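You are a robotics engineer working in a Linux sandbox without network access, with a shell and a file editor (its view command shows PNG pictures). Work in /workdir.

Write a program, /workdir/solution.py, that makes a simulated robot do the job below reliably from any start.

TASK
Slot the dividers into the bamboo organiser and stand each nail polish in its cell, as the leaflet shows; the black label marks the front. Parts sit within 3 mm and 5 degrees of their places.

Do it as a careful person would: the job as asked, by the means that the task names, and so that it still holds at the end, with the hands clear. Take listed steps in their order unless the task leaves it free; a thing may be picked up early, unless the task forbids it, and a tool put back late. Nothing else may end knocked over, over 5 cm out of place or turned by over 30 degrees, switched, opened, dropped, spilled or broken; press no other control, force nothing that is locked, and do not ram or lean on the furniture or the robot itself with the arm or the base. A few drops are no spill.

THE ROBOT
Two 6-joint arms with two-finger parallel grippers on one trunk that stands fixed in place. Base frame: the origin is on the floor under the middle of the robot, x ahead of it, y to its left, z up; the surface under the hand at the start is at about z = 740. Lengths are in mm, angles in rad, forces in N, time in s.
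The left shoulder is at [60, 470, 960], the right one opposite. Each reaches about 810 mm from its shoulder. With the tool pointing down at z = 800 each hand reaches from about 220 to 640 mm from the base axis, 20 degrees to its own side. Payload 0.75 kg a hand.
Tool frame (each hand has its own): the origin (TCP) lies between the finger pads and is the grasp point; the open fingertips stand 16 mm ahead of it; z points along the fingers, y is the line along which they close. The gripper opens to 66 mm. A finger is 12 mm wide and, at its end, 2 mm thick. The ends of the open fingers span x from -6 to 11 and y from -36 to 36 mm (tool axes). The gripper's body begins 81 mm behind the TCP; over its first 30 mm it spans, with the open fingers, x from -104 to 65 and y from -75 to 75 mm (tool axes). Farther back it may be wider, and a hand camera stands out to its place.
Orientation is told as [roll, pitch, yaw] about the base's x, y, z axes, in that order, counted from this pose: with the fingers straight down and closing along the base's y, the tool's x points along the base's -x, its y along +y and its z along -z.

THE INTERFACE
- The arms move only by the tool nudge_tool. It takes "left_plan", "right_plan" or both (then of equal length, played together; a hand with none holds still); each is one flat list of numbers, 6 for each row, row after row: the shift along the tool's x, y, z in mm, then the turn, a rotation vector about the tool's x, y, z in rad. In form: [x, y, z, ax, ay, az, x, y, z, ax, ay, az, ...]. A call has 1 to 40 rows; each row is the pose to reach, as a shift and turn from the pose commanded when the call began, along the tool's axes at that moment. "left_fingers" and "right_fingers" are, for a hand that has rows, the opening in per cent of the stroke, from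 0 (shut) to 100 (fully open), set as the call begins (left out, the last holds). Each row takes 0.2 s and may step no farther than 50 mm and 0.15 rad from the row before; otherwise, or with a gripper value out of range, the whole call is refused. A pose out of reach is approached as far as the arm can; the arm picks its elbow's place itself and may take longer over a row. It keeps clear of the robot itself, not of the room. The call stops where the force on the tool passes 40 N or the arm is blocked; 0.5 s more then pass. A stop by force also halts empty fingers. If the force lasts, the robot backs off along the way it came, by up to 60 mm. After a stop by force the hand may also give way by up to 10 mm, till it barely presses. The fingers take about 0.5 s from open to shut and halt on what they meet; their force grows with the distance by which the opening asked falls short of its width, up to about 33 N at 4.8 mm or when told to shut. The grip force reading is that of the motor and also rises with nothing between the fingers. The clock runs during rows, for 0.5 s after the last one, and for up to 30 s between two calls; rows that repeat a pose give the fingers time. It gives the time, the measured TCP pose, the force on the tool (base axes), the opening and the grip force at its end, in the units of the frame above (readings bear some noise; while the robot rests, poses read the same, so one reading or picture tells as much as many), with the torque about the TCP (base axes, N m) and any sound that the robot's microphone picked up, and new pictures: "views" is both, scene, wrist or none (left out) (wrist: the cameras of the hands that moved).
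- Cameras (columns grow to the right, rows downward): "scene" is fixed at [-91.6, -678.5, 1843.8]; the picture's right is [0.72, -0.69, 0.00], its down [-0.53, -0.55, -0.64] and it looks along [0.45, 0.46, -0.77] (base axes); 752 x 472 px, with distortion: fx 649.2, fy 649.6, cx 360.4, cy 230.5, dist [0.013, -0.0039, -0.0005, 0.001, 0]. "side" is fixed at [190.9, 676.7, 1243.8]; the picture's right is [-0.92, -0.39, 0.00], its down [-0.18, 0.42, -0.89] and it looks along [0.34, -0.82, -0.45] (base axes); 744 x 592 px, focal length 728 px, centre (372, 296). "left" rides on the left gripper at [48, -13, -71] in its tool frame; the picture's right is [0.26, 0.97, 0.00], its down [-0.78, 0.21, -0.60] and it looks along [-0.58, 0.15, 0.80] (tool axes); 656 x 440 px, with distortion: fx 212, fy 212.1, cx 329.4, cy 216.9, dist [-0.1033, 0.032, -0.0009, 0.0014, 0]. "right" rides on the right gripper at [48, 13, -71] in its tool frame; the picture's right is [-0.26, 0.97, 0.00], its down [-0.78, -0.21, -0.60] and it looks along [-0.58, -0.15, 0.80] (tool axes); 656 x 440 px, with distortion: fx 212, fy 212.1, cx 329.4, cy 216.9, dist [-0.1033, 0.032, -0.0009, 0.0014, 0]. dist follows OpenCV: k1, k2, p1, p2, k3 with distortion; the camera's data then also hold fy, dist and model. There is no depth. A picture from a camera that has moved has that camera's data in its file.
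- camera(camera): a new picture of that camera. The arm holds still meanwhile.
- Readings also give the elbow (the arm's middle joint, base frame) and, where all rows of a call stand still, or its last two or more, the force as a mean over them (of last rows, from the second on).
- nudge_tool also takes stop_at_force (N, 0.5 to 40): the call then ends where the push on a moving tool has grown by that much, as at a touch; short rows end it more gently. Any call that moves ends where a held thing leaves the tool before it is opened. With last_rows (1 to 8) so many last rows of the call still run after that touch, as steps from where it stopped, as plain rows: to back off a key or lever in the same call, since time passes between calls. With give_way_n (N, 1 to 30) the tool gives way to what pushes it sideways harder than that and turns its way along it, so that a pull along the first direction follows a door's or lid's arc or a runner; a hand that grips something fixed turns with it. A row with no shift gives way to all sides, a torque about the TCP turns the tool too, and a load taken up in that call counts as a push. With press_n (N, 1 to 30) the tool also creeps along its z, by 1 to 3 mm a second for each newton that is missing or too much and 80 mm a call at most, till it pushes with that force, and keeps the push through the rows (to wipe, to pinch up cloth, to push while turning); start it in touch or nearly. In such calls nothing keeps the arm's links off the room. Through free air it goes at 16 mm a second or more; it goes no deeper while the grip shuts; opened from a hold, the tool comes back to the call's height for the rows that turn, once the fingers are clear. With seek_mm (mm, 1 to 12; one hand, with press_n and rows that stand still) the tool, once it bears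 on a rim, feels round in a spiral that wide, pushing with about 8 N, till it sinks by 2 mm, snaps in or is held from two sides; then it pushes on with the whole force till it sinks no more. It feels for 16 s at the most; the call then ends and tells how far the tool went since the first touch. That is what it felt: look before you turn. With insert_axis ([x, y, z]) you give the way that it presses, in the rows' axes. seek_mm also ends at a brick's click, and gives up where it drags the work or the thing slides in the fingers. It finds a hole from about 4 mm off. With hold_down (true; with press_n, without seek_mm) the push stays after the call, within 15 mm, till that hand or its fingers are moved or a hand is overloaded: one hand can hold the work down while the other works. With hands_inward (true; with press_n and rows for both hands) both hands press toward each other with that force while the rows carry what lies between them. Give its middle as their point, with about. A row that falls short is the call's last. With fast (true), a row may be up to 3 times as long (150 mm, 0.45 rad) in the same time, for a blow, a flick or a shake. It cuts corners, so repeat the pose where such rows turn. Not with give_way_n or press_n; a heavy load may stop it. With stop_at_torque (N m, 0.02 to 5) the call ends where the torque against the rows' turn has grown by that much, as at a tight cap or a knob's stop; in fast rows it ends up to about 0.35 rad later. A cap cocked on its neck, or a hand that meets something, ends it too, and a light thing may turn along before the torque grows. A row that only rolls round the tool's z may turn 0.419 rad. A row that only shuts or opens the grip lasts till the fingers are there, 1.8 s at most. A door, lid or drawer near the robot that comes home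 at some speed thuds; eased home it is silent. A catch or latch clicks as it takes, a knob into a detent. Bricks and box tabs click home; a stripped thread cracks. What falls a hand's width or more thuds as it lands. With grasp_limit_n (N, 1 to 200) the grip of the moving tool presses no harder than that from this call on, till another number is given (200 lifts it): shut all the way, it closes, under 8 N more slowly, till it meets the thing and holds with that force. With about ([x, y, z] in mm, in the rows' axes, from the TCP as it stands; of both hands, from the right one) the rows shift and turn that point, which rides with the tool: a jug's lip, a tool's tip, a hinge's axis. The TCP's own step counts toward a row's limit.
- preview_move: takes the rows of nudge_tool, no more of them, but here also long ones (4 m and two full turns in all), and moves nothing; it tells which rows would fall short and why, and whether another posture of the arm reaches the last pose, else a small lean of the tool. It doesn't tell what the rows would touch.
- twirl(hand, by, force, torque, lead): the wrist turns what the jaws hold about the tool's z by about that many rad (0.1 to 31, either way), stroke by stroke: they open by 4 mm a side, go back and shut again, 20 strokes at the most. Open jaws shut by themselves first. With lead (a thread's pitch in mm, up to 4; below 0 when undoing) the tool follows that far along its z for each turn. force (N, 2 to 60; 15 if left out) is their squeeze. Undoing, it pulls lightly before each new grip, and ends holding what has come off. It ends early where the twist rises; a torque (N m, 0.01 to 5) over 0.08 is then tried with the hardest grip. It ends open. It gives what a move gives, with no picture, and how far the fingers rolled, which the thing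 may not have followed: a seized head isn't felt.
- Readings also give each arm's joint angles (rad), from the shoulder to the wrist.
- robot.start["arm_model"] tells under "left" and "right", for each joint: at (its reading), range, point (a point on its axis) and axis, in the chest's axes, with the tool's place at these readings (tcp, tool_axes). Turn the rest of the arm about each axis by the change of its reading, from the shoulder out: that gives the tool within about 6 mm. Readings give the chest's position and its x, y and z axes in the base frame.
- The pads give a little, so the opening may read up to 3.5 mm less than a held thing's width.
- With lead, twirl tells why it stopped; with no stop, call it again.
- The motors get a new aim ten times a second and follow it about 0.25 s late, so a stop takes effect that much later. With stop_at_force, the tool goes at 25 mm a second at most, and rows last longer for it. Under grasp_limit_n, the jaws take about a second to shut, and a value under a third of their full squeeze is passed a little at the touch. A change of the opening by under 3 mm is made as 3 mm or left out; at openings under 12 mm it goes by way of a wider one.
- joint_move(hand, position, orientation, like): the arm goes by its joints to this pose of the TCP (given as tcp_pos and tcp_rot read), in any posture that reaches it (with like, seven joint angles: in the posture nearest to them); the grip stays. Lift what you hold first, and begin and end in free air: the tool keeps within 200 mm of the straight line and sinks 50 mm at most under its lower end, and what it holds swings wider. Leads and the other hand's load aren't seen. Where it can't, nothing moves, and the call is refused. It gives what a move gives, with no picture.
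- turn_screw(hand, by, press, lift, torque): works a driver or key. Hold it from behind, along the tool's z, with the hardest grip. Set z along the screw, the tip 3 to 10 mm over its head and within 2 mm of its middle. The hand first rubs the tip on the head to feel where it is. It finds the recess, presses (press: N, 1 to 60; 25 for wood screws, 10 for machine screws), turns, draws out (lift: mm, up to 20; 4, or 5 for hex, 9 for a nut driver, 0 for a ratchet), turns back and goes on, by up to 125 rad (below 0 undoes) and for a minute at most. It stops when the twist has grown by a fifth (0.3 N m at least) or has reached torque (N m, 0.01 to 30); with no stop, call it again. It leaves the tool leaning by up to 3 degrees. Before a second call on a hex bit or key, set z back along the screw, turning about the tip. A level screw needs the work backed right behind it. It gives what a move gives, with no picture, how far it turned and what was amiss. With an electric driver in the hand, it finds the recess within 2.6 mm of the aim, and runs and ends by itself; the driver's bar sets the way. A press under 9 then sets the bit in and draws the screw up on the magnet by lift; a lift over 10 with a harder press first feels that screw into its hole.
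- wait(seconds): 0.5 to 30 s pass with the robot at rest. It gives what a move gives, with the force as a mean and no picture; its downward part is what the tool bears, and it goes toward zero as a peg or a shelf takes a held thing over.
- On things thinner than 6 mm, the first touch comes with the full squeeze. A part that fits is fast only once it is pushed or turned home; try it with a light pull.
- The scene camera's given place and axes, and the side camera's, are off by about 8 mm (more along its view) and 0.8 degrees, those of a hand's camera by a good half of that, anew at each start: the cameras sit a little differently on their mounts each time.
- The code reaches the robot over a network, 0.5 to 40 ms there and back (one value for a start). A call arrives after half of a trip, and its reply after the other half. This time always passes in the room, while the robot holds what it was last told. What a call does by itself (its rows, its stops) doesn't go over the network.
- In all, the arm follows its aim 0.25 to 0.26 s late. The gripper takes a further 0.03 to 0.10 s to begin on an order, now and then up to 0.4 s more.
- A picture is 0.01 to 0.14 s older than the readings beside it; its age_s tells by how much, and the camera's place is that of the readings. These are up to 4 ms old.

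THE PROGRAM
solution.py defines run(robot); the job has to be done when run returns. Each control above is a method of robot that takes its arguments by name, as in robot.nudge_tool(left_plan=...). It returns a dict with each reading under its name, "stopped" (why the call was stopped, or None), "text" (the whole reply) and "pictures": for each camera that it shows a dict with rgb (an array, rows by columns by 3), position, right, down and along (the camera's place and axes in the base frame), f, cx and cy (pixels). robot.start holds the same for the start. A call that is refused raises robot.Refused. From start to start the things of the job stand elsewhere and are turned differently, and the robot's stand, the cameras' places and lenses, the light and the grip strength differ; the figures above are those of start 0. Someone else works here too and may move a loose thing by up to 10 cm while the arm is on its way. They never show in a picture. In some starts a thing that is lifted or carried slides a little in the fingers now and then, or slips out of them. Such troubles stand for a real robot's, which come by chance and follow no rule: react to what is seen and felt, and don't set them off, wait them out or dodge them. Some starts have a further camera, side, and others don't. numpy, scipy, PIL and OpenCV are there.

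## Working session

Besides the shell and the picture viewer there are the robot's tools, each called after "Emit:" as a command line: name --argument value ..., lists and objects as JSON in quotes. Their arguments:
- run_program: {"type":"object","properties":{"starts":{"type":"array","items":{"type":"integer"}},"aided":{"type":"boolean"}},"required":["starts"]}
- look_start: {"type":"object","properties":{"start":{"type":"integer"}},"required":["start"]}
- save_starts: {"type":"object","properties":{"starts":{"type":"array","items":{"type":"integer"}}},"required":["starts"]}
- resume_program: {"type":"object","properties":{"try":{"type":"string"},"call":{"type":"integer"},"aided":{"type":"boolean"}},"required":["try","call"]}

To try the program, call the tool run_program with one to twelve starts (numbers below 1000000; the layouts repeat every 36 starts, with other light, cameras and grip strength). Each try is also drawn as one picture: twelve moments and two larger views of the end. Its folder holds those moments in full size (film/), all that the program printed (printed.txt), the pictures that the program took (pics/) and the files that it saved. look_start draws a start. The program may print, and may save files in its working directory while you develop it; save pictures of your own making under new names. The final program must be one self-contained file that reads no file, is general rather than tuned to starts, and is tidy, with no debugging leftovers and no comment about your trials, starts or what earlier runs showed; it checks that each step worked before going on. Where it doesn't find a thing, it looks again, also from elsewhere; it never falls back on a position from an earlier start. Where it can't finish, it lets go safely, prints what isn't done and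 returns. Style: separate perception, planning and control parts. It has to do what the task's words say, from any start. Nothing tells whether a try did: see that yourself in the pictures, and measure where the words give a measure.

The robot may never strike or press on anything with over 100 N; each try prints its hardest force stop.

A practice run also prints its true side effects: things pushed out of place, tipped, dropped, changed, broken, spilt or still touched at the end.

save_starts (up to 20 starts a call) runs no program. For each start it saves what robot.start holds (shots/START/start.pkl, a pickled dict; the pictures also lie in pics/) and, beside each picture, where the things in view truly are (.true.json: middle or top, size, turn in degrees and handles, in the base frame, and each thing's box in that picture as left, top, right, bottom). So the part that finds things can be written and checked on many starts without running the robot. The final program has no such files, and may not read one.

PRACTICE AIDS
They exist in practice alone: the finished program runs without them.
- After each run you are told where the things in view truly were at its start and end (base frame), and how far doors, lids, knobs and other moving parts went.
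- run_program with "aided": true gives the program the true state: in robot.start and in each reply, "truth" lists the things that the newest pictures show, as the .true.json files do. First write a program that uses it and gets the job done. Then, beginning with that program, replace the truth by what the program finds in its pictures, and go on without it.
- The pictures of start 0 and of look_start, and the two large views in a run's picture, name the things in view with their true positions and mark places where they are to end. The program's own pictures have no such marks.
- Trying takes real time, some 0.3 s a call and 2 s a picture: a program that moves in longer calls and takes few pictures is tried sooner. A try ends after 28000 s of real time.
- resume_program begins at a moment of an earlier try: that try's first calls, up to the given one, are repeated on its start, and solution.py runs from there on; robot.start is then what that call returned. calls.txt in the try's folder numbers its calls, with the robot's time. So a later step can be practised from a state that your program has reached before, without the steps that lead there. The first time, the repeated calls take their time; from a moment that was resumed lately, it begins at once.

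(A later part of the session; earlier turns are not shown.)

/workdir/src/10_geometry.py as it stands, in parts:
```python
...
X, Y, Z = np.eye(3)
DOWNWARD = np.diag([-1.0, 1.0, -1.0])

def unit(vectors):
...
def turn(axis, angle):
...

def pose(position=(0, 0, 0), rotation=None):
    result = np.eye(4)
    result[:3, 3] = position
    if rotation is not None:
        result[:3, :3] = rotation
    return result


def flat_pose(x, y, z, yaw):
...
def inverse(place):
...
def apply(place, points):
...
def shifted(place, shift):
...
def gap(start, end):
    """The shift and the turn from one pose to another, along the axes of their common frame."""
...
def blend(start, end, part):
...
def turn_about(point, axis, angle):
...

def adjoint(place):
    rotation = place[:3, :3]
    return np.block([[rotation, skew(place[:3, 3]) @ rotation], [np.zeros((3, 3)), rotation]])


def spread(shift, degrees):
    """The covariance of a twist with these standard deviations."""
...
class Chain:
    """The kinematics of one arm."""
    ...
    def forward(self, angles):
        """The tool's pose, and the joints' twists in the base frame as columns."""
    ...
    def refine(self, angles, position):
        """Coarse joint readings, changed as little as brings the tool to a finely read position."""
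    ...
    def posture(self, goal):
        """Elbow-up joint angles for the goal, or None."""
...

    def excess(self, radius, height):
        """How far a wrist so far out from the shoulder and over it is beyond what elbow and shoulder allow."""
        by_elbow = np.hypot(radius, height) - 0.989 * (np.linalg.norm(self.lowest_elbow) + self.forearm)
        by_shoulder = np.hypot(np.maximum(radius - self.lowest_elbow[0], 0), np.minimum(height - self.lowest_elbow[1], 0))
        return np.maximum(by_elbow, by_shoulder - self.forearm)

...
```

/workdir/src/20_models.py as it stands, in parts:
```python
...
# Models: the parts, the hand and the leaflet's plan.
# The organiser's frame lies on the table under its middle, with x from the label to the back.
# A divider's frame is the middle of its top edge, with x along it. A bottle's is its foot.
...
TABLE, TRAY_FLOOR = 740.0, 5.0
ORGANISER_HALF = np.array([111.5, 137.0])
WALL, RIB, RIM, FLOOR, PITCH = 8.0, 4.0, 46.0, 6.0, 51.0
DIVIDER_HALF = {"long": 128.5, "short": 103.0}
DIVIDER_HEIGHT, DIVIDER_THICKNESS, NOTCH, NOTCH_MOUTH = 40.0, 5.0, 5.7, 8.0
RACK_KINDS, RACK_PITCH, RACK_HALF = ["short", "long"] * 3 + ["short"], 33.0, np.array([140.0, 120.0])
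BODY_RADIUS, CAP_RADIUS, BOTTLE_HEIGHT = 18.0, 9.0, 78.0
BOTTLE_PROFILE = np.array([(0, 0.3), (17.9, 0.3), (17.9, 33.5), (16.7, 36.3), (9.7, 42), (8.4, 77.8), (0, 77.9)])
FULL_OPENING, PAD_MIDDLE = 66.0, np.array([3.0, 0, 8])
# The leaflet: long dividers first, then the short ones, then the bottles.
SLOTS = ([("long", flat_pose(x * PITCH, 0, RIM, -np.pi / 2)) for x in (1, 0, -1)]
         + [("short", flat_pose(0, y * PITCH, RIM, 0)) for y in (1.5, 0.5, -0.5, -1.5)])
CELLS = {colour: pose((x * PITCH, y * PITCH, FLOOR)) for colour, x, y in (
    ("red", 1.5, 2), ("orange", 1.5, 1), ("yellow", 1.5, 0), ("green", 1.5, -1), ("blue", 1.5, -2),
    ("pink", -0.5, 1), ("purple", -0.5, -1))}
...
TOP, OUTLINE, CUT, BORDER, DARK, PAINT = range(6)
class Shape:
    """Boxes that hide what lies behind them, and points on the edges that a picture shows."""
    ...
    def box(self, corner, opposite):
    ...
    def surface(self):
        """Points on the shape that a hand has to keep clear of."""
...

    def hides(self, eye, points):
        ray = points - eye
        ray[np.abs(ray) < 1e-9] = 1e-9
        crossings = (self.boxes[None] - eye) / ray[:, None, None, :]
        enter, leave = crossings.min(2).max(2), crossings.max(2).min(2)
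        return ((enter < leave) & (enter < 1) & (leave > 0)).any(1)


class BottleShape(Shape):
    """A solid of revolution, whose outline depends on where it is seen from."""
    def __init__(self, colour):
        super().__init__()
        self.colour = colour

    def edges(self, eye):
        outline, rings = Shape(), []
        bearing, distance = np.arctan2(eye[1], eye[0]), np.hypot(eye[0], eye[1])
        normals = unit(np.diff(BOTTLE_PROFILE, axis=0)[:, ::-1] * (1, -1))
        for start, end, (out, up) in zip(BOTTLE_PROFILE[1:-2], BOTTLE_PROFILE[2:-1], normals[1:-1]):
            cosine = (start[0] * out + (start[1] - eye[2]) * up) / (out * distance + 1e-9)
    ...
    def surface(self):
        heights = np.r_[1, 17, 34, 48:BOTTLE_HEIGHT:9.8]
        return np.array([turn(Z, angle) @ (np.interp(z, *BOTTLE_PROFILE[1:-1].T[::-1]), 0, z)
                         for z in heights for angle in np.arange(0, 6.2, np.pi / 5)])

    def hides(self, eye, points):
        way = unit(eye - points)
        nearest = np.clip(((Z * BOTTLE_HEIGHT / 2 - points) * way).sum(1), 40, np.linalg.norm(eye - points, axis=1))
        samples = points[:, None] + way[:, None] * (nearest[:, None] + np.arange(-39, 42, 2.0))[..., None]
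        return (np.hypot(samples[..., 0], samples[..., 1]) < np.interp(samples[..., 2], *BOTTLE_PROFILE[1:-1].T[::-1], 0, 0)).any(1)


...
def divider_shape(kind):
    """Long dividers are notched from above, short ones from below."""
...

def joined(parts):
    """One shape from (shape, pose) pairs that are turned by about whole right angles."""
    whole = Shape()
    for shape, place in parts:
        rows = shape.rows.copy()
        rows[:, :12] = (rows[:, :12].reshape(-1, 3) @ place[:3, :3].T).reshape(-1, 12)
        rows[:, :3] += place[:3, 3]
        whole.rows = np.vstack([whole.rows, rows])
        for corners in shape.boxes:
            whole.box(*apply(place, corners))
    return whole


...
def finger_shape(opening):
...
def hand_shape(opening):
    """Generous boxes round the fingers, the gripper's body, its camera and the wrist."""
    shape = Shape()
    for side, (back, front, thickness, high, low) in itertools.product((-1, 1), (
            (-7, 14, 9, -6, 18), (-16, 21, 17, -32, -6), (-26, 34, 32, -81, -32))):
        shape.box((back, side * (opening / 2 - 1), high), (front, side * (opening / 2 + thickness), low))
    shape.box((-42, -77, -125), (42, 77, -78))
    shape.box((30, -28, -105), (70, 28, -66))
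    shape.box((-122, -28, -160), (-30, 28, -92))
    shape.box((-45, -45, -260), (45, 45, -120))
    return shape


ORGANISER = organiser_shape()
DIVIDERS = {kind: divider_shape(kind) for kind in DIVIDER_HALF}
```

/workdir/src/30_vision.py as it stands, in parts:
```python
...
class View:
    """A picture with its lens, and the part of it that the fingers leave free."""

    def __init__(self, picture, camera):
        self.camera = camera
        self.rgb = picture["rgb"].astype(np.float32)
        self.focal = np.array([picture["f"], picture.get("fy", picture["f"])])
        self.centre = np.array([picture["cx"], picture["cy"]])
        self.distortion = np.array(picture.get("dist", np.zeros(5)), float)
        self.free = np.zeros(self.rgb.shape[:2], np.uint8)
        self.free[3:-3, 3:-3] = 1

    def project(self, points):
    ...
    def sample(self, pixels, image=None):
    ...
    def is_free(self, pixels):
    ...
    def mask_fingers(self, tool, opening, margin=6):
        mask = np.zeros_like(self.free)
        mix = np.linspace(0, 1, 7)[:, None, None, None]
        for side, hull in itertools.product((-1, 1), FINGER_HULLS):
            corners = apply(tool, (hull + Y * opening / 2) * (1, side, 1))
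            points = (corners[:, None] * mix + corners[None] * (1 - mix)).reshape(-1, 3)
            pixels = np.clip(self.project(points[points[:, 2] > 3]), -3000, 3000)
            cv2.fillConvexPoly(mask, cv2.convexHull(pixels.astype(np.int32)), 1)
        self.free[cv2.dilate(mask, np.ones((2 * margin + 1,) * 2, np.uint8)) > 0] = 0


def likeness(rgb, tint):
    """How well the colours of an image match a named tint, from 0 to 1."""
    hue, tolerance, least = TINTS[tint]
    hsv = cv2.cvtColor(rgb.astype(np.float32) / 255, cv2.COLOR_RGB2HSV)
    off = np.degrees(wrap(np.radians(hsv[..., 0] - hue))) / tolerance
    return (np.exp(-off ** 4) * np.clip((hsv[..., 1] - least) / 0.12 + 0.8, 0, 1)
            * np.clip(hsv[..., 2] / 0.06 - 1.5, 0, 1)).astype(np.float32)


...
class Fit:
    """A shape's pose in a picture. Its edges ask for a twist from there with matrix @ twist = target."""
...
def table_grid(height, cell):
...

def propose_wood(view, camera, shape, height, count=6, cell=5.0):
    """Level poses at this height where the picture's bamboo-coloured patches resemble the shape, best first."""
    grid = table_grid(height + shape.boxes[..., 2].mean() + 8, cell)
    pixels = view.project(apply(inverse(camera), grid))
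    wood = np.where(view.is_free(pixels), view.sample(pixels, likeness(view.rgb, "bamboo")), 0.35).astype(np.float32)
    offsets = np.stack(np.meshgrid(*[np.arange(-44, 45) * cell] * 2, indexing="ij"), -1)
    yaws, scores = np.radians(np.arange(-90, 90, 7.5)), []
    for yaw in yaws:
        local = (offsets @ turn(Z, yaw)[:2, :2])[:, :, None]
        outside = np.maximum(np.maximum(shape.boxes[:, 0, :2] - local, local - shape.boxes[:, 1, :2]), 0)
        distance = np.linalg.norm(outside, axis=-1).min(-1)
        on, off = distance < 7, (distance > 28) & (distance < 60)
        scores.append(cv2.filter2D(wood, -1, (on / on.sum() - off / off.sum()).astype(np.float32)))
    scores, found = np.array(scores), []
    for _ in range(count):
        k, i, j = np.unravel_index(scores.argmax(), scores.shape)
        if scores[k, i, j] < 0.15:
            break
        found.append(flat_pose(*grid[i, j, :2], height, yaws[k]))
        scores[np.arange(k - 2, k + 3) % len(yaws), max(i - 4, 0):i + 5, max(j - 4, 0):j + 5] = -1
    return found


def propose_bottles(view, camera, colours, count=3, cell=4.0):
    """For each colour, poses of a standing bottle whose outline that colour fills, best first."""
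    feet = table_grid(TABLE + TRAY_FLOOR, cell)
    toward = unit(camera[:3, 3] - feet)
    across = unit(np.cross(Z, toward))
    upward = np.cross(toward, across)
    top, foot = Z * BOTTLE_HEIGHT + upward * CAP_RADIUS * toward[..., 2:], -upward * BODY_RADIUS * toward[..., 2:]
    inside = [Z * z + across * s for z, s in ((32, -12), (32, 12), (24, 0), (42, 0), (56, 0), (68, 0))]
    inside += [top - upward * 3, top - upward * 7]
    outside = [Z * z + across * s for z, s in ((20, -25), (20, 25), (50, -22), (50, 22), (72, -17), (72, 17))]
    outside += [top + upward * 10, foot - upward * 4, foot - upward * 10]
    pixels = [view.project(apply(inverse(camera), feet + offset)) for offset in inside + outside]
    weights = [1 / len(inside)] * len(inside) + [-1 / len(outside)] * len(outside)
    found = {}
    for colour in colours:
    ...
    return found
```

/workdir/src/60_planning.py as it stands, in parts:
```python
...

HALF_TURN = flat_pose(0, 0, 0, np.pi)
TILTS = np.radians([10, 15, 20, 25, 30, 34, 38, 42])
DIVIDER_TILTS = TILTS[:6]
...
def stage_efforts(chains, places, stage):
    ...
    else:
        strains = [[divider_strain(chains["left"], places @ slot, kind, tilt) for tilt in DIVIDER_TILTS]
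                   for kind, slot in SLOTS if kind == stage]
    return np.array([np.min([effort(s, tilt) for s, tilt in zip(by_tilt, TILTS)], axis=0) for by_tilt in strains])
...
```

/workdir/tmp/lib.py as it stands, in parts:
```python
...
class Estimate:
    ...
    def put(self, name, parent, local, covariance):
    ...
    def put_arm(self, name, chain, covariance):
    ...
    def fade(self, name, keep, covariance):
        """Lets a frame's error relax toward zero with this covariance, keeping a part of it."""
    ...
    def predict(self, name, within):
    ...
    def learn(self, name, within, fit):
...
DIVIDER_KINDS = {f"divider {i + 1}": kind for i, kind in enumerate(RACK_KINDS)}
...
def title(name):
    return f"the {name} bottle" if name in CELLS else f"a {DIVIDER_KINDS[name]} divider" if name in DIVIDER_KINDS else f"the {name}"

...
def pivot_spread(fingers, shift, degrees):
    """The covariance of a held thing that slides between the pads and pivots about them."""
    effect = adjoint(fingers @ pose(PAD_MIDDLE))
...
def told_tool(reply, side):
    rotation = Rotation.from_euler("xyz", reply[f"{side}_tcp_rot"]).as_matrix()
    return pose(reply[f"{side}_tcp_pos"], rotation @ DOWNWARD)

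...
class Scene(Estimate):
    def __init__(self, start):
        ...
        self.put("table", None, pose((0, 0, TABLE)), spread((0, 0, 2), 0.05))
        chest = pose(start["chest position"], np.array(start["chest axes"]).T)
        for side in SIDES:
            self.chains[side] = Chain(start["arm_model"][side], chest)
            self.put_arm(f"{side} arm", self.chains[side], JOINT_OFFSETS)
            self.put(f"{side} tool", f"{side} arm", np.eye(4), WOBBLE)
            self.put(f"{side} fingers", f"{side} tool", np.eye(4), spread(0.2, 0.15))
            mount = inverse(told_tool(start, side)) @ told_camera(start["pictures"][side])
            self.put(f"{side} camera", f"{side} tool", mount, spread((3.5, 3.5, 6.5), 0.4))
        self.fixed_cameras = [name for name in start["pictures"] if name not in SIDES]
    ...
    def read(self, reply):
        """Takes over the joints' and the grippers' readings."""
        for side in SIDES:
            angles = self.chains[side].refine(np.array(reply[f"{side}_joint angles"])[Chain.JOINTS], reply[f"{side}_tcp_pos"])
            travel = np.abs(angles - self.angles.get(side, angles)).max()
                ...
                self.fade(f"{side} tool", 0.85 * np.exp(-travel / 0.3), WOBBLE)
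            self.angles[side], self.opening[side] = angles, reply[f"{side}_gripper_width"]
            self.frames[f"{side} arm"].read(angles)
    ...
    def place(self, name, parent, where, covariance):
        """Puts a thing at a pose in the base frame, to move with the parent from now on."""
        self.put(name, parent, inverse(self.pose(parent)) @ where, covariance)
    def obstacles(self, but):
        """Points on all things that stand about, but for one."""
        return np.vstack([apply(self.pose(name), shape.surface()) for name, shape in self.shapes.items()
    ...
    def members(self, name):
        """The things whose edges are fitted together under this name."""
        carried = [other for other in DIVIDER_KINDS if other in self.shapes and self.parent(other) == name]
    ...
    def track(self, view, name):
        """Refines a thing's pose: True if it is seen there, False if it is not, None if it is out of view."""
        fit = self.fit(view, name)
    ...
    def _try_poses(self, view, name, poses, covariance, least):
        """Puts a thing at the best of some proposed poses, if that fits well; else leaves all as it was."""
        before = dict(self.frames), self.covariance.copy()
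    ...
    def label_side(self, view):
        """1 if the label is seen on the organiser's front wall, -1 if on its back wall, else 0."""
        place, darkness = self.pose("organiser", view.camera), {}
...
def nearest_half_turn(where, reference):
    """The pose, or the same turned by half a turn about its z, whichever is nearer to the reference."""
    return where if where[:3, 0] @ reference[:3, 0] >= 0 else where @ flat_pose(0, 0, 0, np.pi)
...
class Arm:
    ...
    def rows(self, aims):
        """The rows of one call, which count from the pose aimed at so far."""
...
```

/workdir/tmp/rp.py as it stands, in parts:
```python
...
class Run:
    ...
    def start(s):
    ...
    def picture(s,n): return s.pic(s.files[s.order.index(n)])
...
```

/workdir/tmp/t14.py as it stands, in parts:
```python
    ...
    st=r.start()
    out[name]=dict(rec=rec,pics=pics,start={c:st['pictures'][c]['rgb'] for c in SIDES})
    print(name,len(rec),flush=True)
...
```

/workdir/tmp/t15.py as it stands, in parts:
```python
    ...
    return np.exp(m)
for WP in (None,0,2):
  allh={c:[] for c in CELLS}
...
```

```bash
cd /workdir && cp -r src tmp/src_023 && python - <<'E'
import re
def sub(path,old,new,count=1):
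    t=open(path).read(); assert t.count(old)>=1,(path,old); open(path,'w').write(t.replace(old,new,count))

# ---- geometry
g='src/10_geometry.py'
sub(g,'''def adjoint(place):''','''def lattice(low, high, spacing):
    """Points that fill a box."""
    size = np.subtract(high, low)
    counts = np.maximum(np.rint(size / spacing), 1).astype(int)
    return low + (np.indices(counts).reshape(3, -1).T + 0.5) / counts * size


def adjoint(place):''')
sub(g,'''    def excess(self, radius, height):''','''    def is_easy(self, goal):
        """Whether the goal is reached with the wrist well bent and not rolled far."""
        angles = self.posture(goal)
        return angles is not None and angles[4] > 0.25 and abs(angles[3]) < 1.4 and abs(angles[5]) < 2.8

    def line(self, start, end, step):
        """Poses on a straight line, closer at its ends. Where the tool has far to turn, it turns as the joints would."""
        first, last = self.posture(start), self.posture(end)
        swing = 0 if first is None or last is None else np.abs(last - first).max()
        count = int(1.5 * max(np.linalg.norm(gap(start, end) * self.LEVER), 200 * swing * (swing > 1.2)) / step) + 2
        parts = (1 - np.cos(np.linspace(0, np.pi, count + 1)[1:])) / 2
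        poses = [blend(start, end, part) for part in parts]
        if swing > 1.2:
            return [pose(place[:3, 3], self.forward(first + (last - first) * part)[0][:3, :3]) for place, part in zip(poses, parts)]
        return poses

    def excess(self, radius, height):''')

# ---- models
m='src/20_models.py'
sub(m,'''RACK_KINDS, RACK_PITCH, RACK_HALF = ["short", "long"] * 3 + ["short"], 33.0, np.array([140.0, 120.0])
''','''DIVIDER_KINDS = {f"divider {i + 1}": kind for i, kind in enumerate(["short", "long"] * 3 + ["short"])}
RACK_HALF = np.array([140.0, 120.0])
RACK_PLACES = {name: pose((0, (i - 3) * 33, TRAY_FLOOR + DIVIDER_HEIGHT)) for i, name in enumerate(DIVIDER_KINDS)}
RACK_POSTS = np.array([(x, place[1, 3] + y, 18) for place in RACK_PLACES.values() for x in (-58, -46, 46, 58) for y in (-6, 6)])
''')
sub(m,'''SLOTS = ([("long", flat_pose(x * PITCH, 0, RIM, -np.pi / 2)) for x in (1, 0, -1)]
         + [("short", flat_pose(0, y * PITCH, RIM, 0)) for y in (1.5, 0.5, -0.5, -1.5)])
''','''SLOTS = dict(zip(sorted(DIVIDER_KINDS, key=DIVIDER_KINDS.get),
                 [flat_pose(x * PITCH, 0, RIM, -np.pi / 2) for x in (1, 0, -1)]
                 + [flat_pose(0, y * PITCH, RIM, 0) for y in (1.5, 0.5, -0.5, -1.5)]))
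''')
sub(m,'''    def hides(self, eye, points):
        ray = points - eye''','''    def filling(self, spacing):
        return np.vstack([lattice(low, high, spacing) for low, high in self.boxes])

    def hides(self, eye, points):
        ray = points - eye''')
sub(m,'''        return np.array([turn(Z, angle) @ (np.interp(z, *BOTTLE_PROFILE[1:-1].T[::-1]), 0, z)
                         for z in heights for angle in np.arange(0, 6.2, np.pi / 5)])
''','''        return np.array([turn(Z, angle) @ (self.radius(z), 0, z) for z in heights for angle in np.arange(0, 6.2, np.pi / 5)])

    def filling(self, spacing):
        points = lattice((-BODY_RADIUS, -BODY_RADIUS, 0), (BODY_RADIUS, BODY_RADIUS, BOTTLE_HEIGHT), spacing)
        return points[np.hypot(points[:, 0], points[:, 1]) < self.radius(points[:, 2])]
''')
sub(m,'''< np.interp(samples[..., 2], *BOTTLE_PROFILE[1:-1].T[::-1], 0, 0)).any(1)''','''< self.radius(samples[..., 2])).any(1)''')
sub(m,'''        self.colour = colour

''','''        self.colour = colour

    @staticmethod
    def radius(height):
        return np.interp(height, *BOTTLE_PROFILE[1:-1].T[::-1], 0, 0)

''')
sub(m,'''def joined(parts):''','''def fallen_shape(upright):
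    """A divider that may lie any way up shows only its outline and its notches."""
    shape = Shape()
    borders = upright.rows[np.abs(upright.rows[:, 5]) < 0.5]
    shape.boxes, shape.rows = upright.boxes, np.vstack([upright.rows, borders[:, np.r_[0:6, 9:12, 6:9, 12]]])
    shape.rows[shape.rows[:, 12] == TOP, 12] = OUTLINE
    return shape


def joined(parts):''')
sub(m,'''            (-7, 14, 9, -6, 18), (-16, 21, 17, -32, -6), (-26, 34, 32, -81, -32))):''',
'''            (-7, 13, 6, 7, 17), (-10, 15, 11, -6, 7), (-14, 18, 16, -18, -6), (-18, 21, 22, -32, -18), (-26, 34, 32, -81, -32))):''')
sub(m,'''DIVIDERS = {kind: divider_shape(kind) for kind in DIVIDER_HALF}''','''DIVIDERS = {kind: divider_shape(kind) for kind in DIVIDER_HALF}
FALLEN_DIVIDERS = {kind: fallen_shape(shape) for kind, shape in DIVIDERS.items()}''')

# ---- vision
v='src/30_vision.py'
sub(v,'''    def __init__(self, picture, camera):
        self.camera = camera
        self.rgb = picture["rgb"].astype(np.float32)
''','''    def __init__(self, picture, camera, cast=(1, 1, 1)):
        self.camera, self.place = camera, None
        self.rgb = np.minimum(picture["rgb"] / np.array(cast), 255 / max(cast)).astype(np.float32)
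''')
sub(v,'''def likeness(rgb, tint):''','''    def colour_cast(self):
        """The colour in which the camera shows the grey fingers."""
        fingers = self.rgb[cv2.erode(1 - self.free, np.ones((25, 25), np.uint8)) > 0]
        logs = np.log(np.vstack([fingers[fingers.min(1) > 20], np.ones(3)]))
        return np.exp(np.median(logs - logs.mean(1, keepdims=True), axis=0))


def likeness(rgb, tint):''')
sub(v,'''> 0] = 0


    def colour_cast''','''> 0] = 0

    def colour_cast''')
open(v,'a').write('''

def unexplained(view, tint, known):
    """An image that is 1 where the tint shows, -1 where it does not, and 0 on the fingers and on these known points."""
    pixels = view.project(apply(inverse(view.place), known))
    covered = np.zeros_like(view.free)
    covered[tuple(np.rint(pixels[view.is_free(pixels)]).astype(int).T[::-1])] = 1
    return (2 * likeness(view.rgb, tint) - 1) * view.free * (1 - cv2.dilate(covered, np.ones((7, 7), np.uint8)))


def propose_dropped(views, shape, tint, known):
    """The pose, however tilted, in which a shape covers most of what is unexplained in all the views; or None."""
    images, random = [unexplained(view, tint, known) for view in views], np.random.default_rng(0)

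    def evidence(points, blur):
        return np.mean([view.sample(view.project(apply(inverse(view.place), points)), cv2.GaussianBlur(image, (0, 0), blur))
                        for view, image in zip(views, images)], axis=0)

    points = shape.filling(5.0)
    lying = pose(points.mean(0), turn(Y, -np.pi / 2 * isinstance(shape, BottleShape)))
    points = apply(inverse(lying), random.permutation(points)[:90])
    grid = np.vstack([table_grid(TABLE + height, 6.0) for height in range(4, 70, 8)])
    scores = evidence(grid, 2.0)
    places = random.choice(grid[scores >= scores.max() - 0.25], 6000)
    angles = random.uniform(-np.pi, np.pi, places.shape) * (1, 0.08, 1) - np.outer(random.random(len(places)) < 0.2, Y) * np.pi / 2
    turns, reach = Rotation.from_euler("xyz", angles), np.abs(points[:, 0]).max()
    for size in np.geomspace(12, 0.8, 12):
        cloud = points @ turns.as_matrix().transpose(0, 2, 1) + places[:, None]
        merits = evidence(cloud, max(size / 3, 1)).mean(1) - 0.02 * np.maximum(TABLE + 1 - cloud[..., 2].min(1), 0)
        best = np.repeat(np.argsort(-merits)[:100], 15)
        noise = random.standard_normal((len(best), 6)) * size * (np.arange(len(best)) % 15 > 0)[:, None]
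        places = places[best] + turns[best].apply(noise[:, :3] * (reach / 80, 0.6, 0.6))
        turns = turns[best] * Rotation.from_rotvec(noise[:, 3:] / (25, reach, reach))
    return pose(places[0], turns[0].as_matrix()) @ inverse(lying) if merits.max() > 0.1 else None
''')
E
cat > src/50_scene.py <<'E'
# --------------------------------------------------------------------------------------------------
# Perception, part 3: what stands where. Things are frames in the estimate that have a shape.
# --------------------------------------------------------------------------------------------------

SIDES = ("left", "right")
JOINT_OFFSETS = np.diag(np.array([0.025, 0.015, 0.015, 0.045, 0.025, 0.05]) ** 2)
WOBBLE = spread(0.7, 0.15)


def title(name):
    return f"the {name} bottle" if name in CELLS else f"a {DIVIDER_KINDS[name]} divider" if name in SLOTS else f"the {name}"


def level_spread(shift, degrees):
    return spread((shift, shift, 0.2), (0.05, 0.05, degrees))


def pivot_spread(fingers, shift, degrees):
    """The covariance of a held thing that slides between the pads and pivots about them."""
    effect = adjoint(fingers @ pose(PAD_MIDDLE))
    return effect @ spread((shift, 0.1, shift), (0.3, degrees, 0.3)) @ effect.T


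def told_tool(reply, side):
    rotation = Rotation.from_euler("xyz", reply[f"{side}_tcp_rot"]).as_matrix()
    return pose(reply[f"{side}_tcp_pos"], rotation @ DOWNWARD)


def told_camera(picture):
    axes = np.array([picture["right"], picture["down"], picture["along"]]).T
    return pose(picture["position"], Rotation.from_matrix(axes).as_matrix())


def nearest_half_turn(where, reference):
    """The pose, or the same turned by half a turn about its z, whichever is nearer to the reference."""
    return where if where[:3, 0] @ reference[:3, 0] >= 0 else where @ HALF_TURN


def middle_of(name):
    return Z * (BOTTLE_HEIGHT if name in CELLS else -DIVIDER_HEIGHT) / 2


class Scene(Estimate):
    def __init__(self, start):
        super().__init__()
        self.chains, self.casts, self.angles, self.opening, self.shapes, self.lost = {}, {}, {}, {}, {}, set()
        self.put("table", None, pose((0, 0, TABLE)), spread((0, 0, 2), 0.05))
        chest = pose(start["chest position"], np.array(start["chest axes"]).T)
        for side in SIDES:
            self.chains[side] = Chain(start["arm_model"][side], chest)
            self.put_arm(f"{side} arm", self.chains[side], JOINT_OFFSETS)
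            self.put(f"{side} tool", f"{side} arm", np.eye(4), WOBBLE)
            self.put(f"{side} fingers", f"{side} tool", np.eye(4), spread(0.2, 0.15))
            mount = inverse(told_tool(start, side)) @ told_camera(start["pictures"][side])
            self.put(f"{side} camera", f"{side} tool", mount, spread((3.5, 3.5, 6.5), 0.4))
            view = View(start["pictures"][side], f"{side} camera")
            view.mask_fingers(inverse(mount), start[f"{side}_gripper_width"])
            self.casts[side] = view.colour_cast()
        self.read(start)

    def read(self, reply):
        """Takes over the joints' and the grippers' readings."""
        for side in SIDES:
            angles = self.chains[side].refine(np.array(reply[f"{side}_joint angles"])[Chain.JOINTS], reply[f"{side}_tcp_pos"])
            travel = np.abs(angles - self.angles.get(side, angles)).max()
            if travel > 0.002:
                self.fade(f"{side} tool", 0.85 * np.exp(-travel / 0.3), WOBBLE)
            self.angles[side], self.opening[side] = angles, reply[f"{side}_gripper_width"]
            self.frames[f"{side} arm"].read(angles)

    def view(self, picture, side):
        """A hand camera's picture made ready for fitting; empty fingers in it tell how the camera sits on the hand."""
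        view = View(picture, f"{side} camera", self.casts[side])
        if not self.held(side) and self.opening[side] > 15:
            fit = Fit(view, finger_shape(self.opening[side]), *self.predict(f"{side} fingers", view.camera), [])
            if fit.share > 0.75:
                self.learn(f"{side} fingers", view.camera, fit)
        view.mask_fingers(self.pose(f"{side} tool", view.camera), self.opening[side])
        view.place = self.pose(view.camera)
        return view

    # What is where

    def knows(self, name):
        return name in self.frames and bool(self.members(name))

    def parent(self, name):
        return self.frames[name].parent

    def held(self, side):
        return next((name for name in self.shapes if self.parent(name) == f"{side} fingers"), None)

    def is_upright(self, name):
        return self.pose(name)[2, 2] > 0.94

    def others(self, *names):
        """The things whose poses are known, but for these."""
        return [other for other in self.shapes if other not in names and other not in self.lost]

    def members(self, name):
        """The things whose edges are fitted together under this name."""
        carried = [other for other in SLOTS if other in self.shapes and self.parent(other) == name and self.is_upright(other)]
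        return carried + [name] * (name in self.shapes)

    def shape(self, name):
        members = self.members(name)
        if members != [name]:
            return joined([(self.shapes[member], self.pose(member, name)) for member in members])
        return FALLEN_DIVIDERS[DIVIDER_KINDS[name]] if name in SLOTS and not self.is_upright(name) else self.shapes[name]

    def obstacles(self, but):
        """Points on all things that stand about, but for one."""
        return np.vstack([apply(self.pose(name), self.shapes[name].surface()) for name in self.others(but)]
                         + [apply(self.pose("rack"), RACK_POSTS)])

    def support(self, point):
        """What carries a part at this point along, if it moves."""
        inside = np.abs(apply(inverse(self.pose("organiser")), point)[:2]) < ORGANISER_HALF
        return "organiser" if inside.all() else "table"

    def place(self, name, parent, where, covariance):
        """Puts a thing at a pose in the base frame, to move with the parent from now on."""
        self.put(name, parent, inverse(self.pose(parent)) @ where, covariance)

    def lose(self, name):
        """Gives up a part's pose, but for where it was last."""
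        self.place(name, "table", self.pose(name), spread(10, 3))
        self.lost.add(name)

    def pinch(self, side, name, covariance):
        """Hands a part over to shut fingers, which have turned it square to their pads and centred it."""
        local = self.pose(name, f"{side} fingers")
        if name in CELLS:
            pivot, across = Z * CAP_MIDDLE, unit(Y - local[:3, 2] * local[1, 2])
        elif self.opening[side] > DIVIDER_HEIGHT / 2:
            pivot, across = middle_of(name), local[:3, 2] * np.sign(local[1, 2])
        else:
            local = nearest_half_turn(local, pose(rotation=DOWNWARD))
            pivot, across = -Z * DIVIDER_HEIGHT, local[:3, 1] * np.sign(local[1, 1])
        local = turn_about(apply(local, pivot), unit(np.cross(across, Y)), np.arccos(min(across[1], 1))) @ local
        self.put(name, f"{side} fingers", shifted(local, -Y * apply(local, pivot)[1]), covariance)

    # What the pictures show

    def fit(self, view, name):
        others = [(self.shapes[other], self.pose(other, view.camera)) for other in self.others(*self.members(name))]
        others += [(hand_shape(self.opening[side]), self.pose(f"{side} tool", view.camera))
                   for side in SIDES if view.camera != f"{side} camera"]
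        guess, covariance = self.predict(name, view.camera)
        return Fit(view, self.shape(name), guess, 1.5 * covariance, others)

    def track(self, view, name):
        """Refines a thing's pose: True if it is seen there, False if it is not, None if it is out of view."""
        fit = self.fit(view, name)
        if fit.in_view < 15:
            return None
        if fit.share < 0.55:
            return False
        self.learn(name, view.camera, fit)
        return True

    def _try_poses(self, view, name, parent, poses, covariance, least, slack=0):
        """Puts a thing at the best of some proposed poses, if that fits well; else leaves all as it was."""
        before = dict(self.frames), self.covariance.copy()
        best = None
        for where in poses:
            self.place(name, parent, where, covariance)
            fit = self.fit(view, name)
            if fit.share > 0.6 and fit.count >= least and (best is None or fit.count * fit.share > best[0]):
                best = fit.count * fit.share, where, fit
        if best is None:
            self.frames, self.covariance = before
            return False
        self.place(name, parent, best[1], covariance + slack)
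        self.learn(name, view.camera, best[2])
        self.lost.discard(name)
        return True

    def _introduce(self, name):
        self.put(name, "table", np.eye(4), np.zeros((6, 6)))
        if name == "rack":
            for divider, kind in DIVIDER_KINDS.items():
                self.put(divider, "rack", RACK_PLACES[divider], spread((0.7, 0.4, 0.2), (0.5, 0.1, 0.2)))
                self.shapes[divider] = DIVIDERS[kind]
        else:
            self.shapes[name] = BottleShape(name) if name in CELLS else ORGANISER

    def find(self, view, name):
        """Searches the whole picture for the organiser, the rack or a standing bottle."""
        new = not self.knows(name)
        if new:
            self._introduce(name)
        if name in CELLS:
            found = self._try_poses(view, name, "table", propose_bottles(view, name), spread((10, 10, 2), (0.3, 0.3, 0)), 15,
                                    spread((60, 60, 0), 0))
        else:
            poses = [where if new else nearest_half_turn(where, self.pose(name)) for where in propose_wood(view, self.shape(name))]
            found = self._try_poses(view, name, "table", poses, level_spread(14, 5), 80, spread((60, 60, 0), (0, 0, 20)))
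        if new and not found:
            for member in self.members(name):
                del self.shapes[member]
        return found

    def suspect(self, views, name):
        """Where, by pictures from several sides, a lost part seems to stand or lie; or None."""
        known = np.vstack([apply(self.pose(other), self.shapes[other].filling(3.0)) for other in self.others(name)])
        return propose_dropped(views, self.shapes[name], name if name in CELLS else "bamboo", known)

    def confirm(self, view, name, where):
        """Puts a lost part at about this pose, if the picture shows it there."""
        middle = apply(where, middle_of(name))
        if name in SLOTS:
            poses, covariance = [where, where @ turn_about(middle_of(name), X, np.pi)], spread((5, 3, 3), (9, 1.5, 1.5))
        elif where[2, 2] > 0.9:
            poses, covariance = [pose(middle - middle_of(name))], spread((5, 5, 3), (1, 1, 0))
        else:
            poses, covariance = [where], spread(4, (7, 7, 0))
        return self._try_poses(view, name, self.support(middle), poses, covariance, 20)

    def label_side(self, view):
        """1 if the label is seen on the organiser's front wall, -1 if on its back wall, else 0."""
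        place, darkness = self.pose("organiser", view.camera), {}
        for side in (1, -1):
            x = -side * (ORGANISER_HALF[0] - WALL / 2)
            pixels = view.project(apply(place, [[(x, y, RIM) for y in (-19, -16, 16, 19)],
                                                [(x, y, RIM) for y in (-55, -45, 45, 55)]]))
            if view.is_free(pixels).all():
                middle, beside = np.median(view.sample(pixels)[..., 0], axis=1)
                darkness[side] = 1 - middle / beside
        side = max(darkness, key=darkness.get, default=0)
        return side if side and darkness[side] > 0.25 else 0
E
python - <<'E'
def sub(path,old,new,count=1):
    t=open(path).read(); assert t.count(old)>=1,(path,old); open(path,'w').write(t.replace(old,new,count))
v='/workdir/src/30_vision.py'
sub(v,'''def propose_wood(view, camera, shape, height, count=6, cell=5.0):
    """Level poses at this height where the picture's bamboo-coloured patches resemble the shape, best first."""
    grid = table_grid(height + shape.boxes[..., 2].mean() + 8, cell)
    pixels = view.project(apply(inverse(camera), grid))''','''def propose_wood(view, shape, count=6, cell=5.0):
    """Poses on the table where the picture's bamboo-coloured patches resemble the shape, best first."""
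    grid = table_grid(TABLE + shape.boxes[..., 2].mean() + 8, cell)
    pixels = view.project(apply(inverse(view.place), grid))''')
sub(v,"flat_pose(*grid[i, j, :2], height, yaws[k])","flat_pose(*grid[i, j, :2], TABLE, yaws[k])")
t=open(v).read()
a=t.index('def propose_bottles'); b=t.index('def unexplained')
t=t[:a]+'''def propose_bottles(view, colour, count=3, cell=4.0):
    """Poses of a standing bottle whose outline this colour fills, best first."""
    feet = table_grid(TABLE + TRAY_FLOOR, cell)
    toward = unit(view.place[:3, 3] - feet)
    across = unit(np.cross(Z, toward))
    upward = np.cross(toward, across)
    top, foot = Z * BOTTLE_HEIGHT + upward * CAP_RADIUS * toward[..., 2:], -upward * BODY_RADIUS * toward[..., 2:]
    inside = [Z * z + across * s for z, s in ((32, -12), (32, 12), (24, 0), (42, 0), (56, 0), (68, 0))]
    inside += [top - upward * 3, top - upward * 7]
    outside = [Z * z + across * s for z, s in ((20, -25), (20, 25), (50, -22), (50, 22), (72, -17), (72, 17))]
    outside += [top + upward * 10, foot - upward * 4, foot - upward * 10]
    image = likeness(view.rgb, colour) * view.free
    filled, spilt = (np.mean([view.sample(view.project(apply(inverse(view.place), feet + offset)), image) for offset in offsets], axis=0)
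                     for offsets in (inside, outside))
    scores, found = cv2.GaussianBlur(filled - spilt, (0, 0), 0.8), []
    for _ in range(count):
        i, j = np.unravel_index(scores.argmax(), scores.shape)
        if scores[i, j] < 0.35:
            break
        found.append(pose(feet[i, j]))
        scores[max(i - 5, 0):i + 6, max(j - 5, 0):j + 6] = -1
    return found


'''+t[b:]
open(v,'w').write(t)
m='/workdir/src/20_models.py'
sub(m,"BODY_RADIUS, CAP_RADIUS, BOTTLE_HEIGHT = 18.0, 9.0, 78.0","BODY_RADIUS, CAP_RADIUS, CAP_MIDDLE, BOTTLE_HEIGHT = 18.0, 9.0, 60.0, 78.0")
g='/workdir/src/10_geometry.py'
sub(g,"DOWNWARD = np.diag([-1.0, 1.0, -1.0])","DOWNWARD, HALF_TURN = np.diag([-1.0, 1.0, -1.0]), np.diag([-1.0, -1.0, 1.0, 1.0])")
p='/workdir/src/60_planning.py'
sub(p,"HALF_TURN = flat_pose(0, 0, 0, np.pi)\n","")
sub(p,'''for kind, slot in SLOTS if kind == stage]''','''for name, slot in SLOTS.items() if DIVIDER_KINDS[name] == stage]''')
sub(p,'''places @ slot, kind, tilt) for tilt in DIVIDER_TILTS]''','''places @ slot, stage, tilt) for tilt in DIVIDER_TILTS]''')
E
python build.py lib && cd tmp && python t14.py > /dev/null; sed -i 's/for WP in (None,0,2):/for WP in (None,):/' t15.py; python t15.py
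```

```text
021_start2 l [1. 1. 1.]    5/0.73    3/0.73   -1/0.68  -12/0.53    2/0.64   17/0.39     -    
021_start2 r [1. 1. 1.]    2/0.52   -3/0.62   -4/0.66   -4/0.39    5/0.49   12/0.35   -3/0.40
021_start5 l [1. 1. 1.]    4/0.75    3/0.72   -2/0.66  -10/0.51    2/0.61   10/0.24     -    
021_start5 r [1. 1. 1.]    2/0.50   -3/0.62   -4/0.67   -3/0.36    4/0.52   13/0.35   -4/0.44
021_start6 l [1. 1. 1.]    5/0.74    2/0.75   -3/0.70  -12/0.51    1/0.62   16/0.33    4/0.58
021_start6 r [1. 1. 1.]    1/0.53   -2/0.63   -5/0.68   -3/0.36    4/0.52   14/0.38   -2/0.44
022_start36 l [1. 1. 1.]    5/0.71    5/0.71   -2/0.61     -         -         -         -    
022_start36 r [1. 1. 1.]    1/0.49   -2/0.64   -4/0.67     -         -         -         -    
022_start45 l [1. 1. 1.]    5/0.76    2/0.76   -3/0.66  -13/0.49     -         -         -    
022_start45 r [1. 1. 1.]    1/0.54   -3/0.64   -5/0.67   -6/0.37     -         -         -    
022_start53 l [1. 1. 1.]    5/0.75    4/0.71   -1/0.60  -17/0.49    2/0.60   16/0.21    5/0.56
022_start53 r [1. 1. 1.]   -0/0.58   -5/0.64   -5/0.64   -2/0.38    4/0.53   12/0.36   -4/0.47
023_start43 l [1. 1. 1.]    5/0.74    3/0.75   -6/0.72  -12/0.50    2/0.67   16/0.29   -1/0.48
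023_start43 r [1. 1. 1.]    1/0.47   -0/0.62   -6/0.67   -7/0.35    3/0.46     -        1/0.42
023_start47 l [1. 1. 1.]    4/0.73    0/0.78   -5/0.77  -10/0.53    2/0.66   15/0.39    1/0.59
023_start47 r [1. 1. 1.]    1/0.51   -3/0.63   -5/0.65   -5/0.34    4/0.52   13/0.37   -2/0.42
023_start49 l [1. 1. 1.]    6/0.73    2/0.73   -4/0.66  -11/0.51    2/0.59   17/0.34    4/0.57
023_start49 r [1. 1. 1.]   -2/0.47   -0/0.61   -1/0.59    6/0.30    1/0.52   10/0.30   -6/0.43
023_start51 l [1. 1. 1.]    5/0.73    2/0.75   -3/0.73  -11/0.51    1/0.64   16/0.37    4/0.59
023_start51 r [1. 1. 1.]    1/0.51   -3/0.63   -5/0.67   -4/0.39    4/0.49   16/0.37   -0/0.39
WP
  None
  red 4+-2.3 [-2 8] s0.47
  orange -1+-3.1 [-7 5] s0.54
  yellow -6+-2.9 [-12 -1] s0.55
  green -12+-8.1 [-33 6] s0.30
  blue 2+-4.2 [-16 6] s0.42
  pink 16+-3.8 [10 26] s0.09
  purple 1+-4.5 [-8 10] s0.23
```

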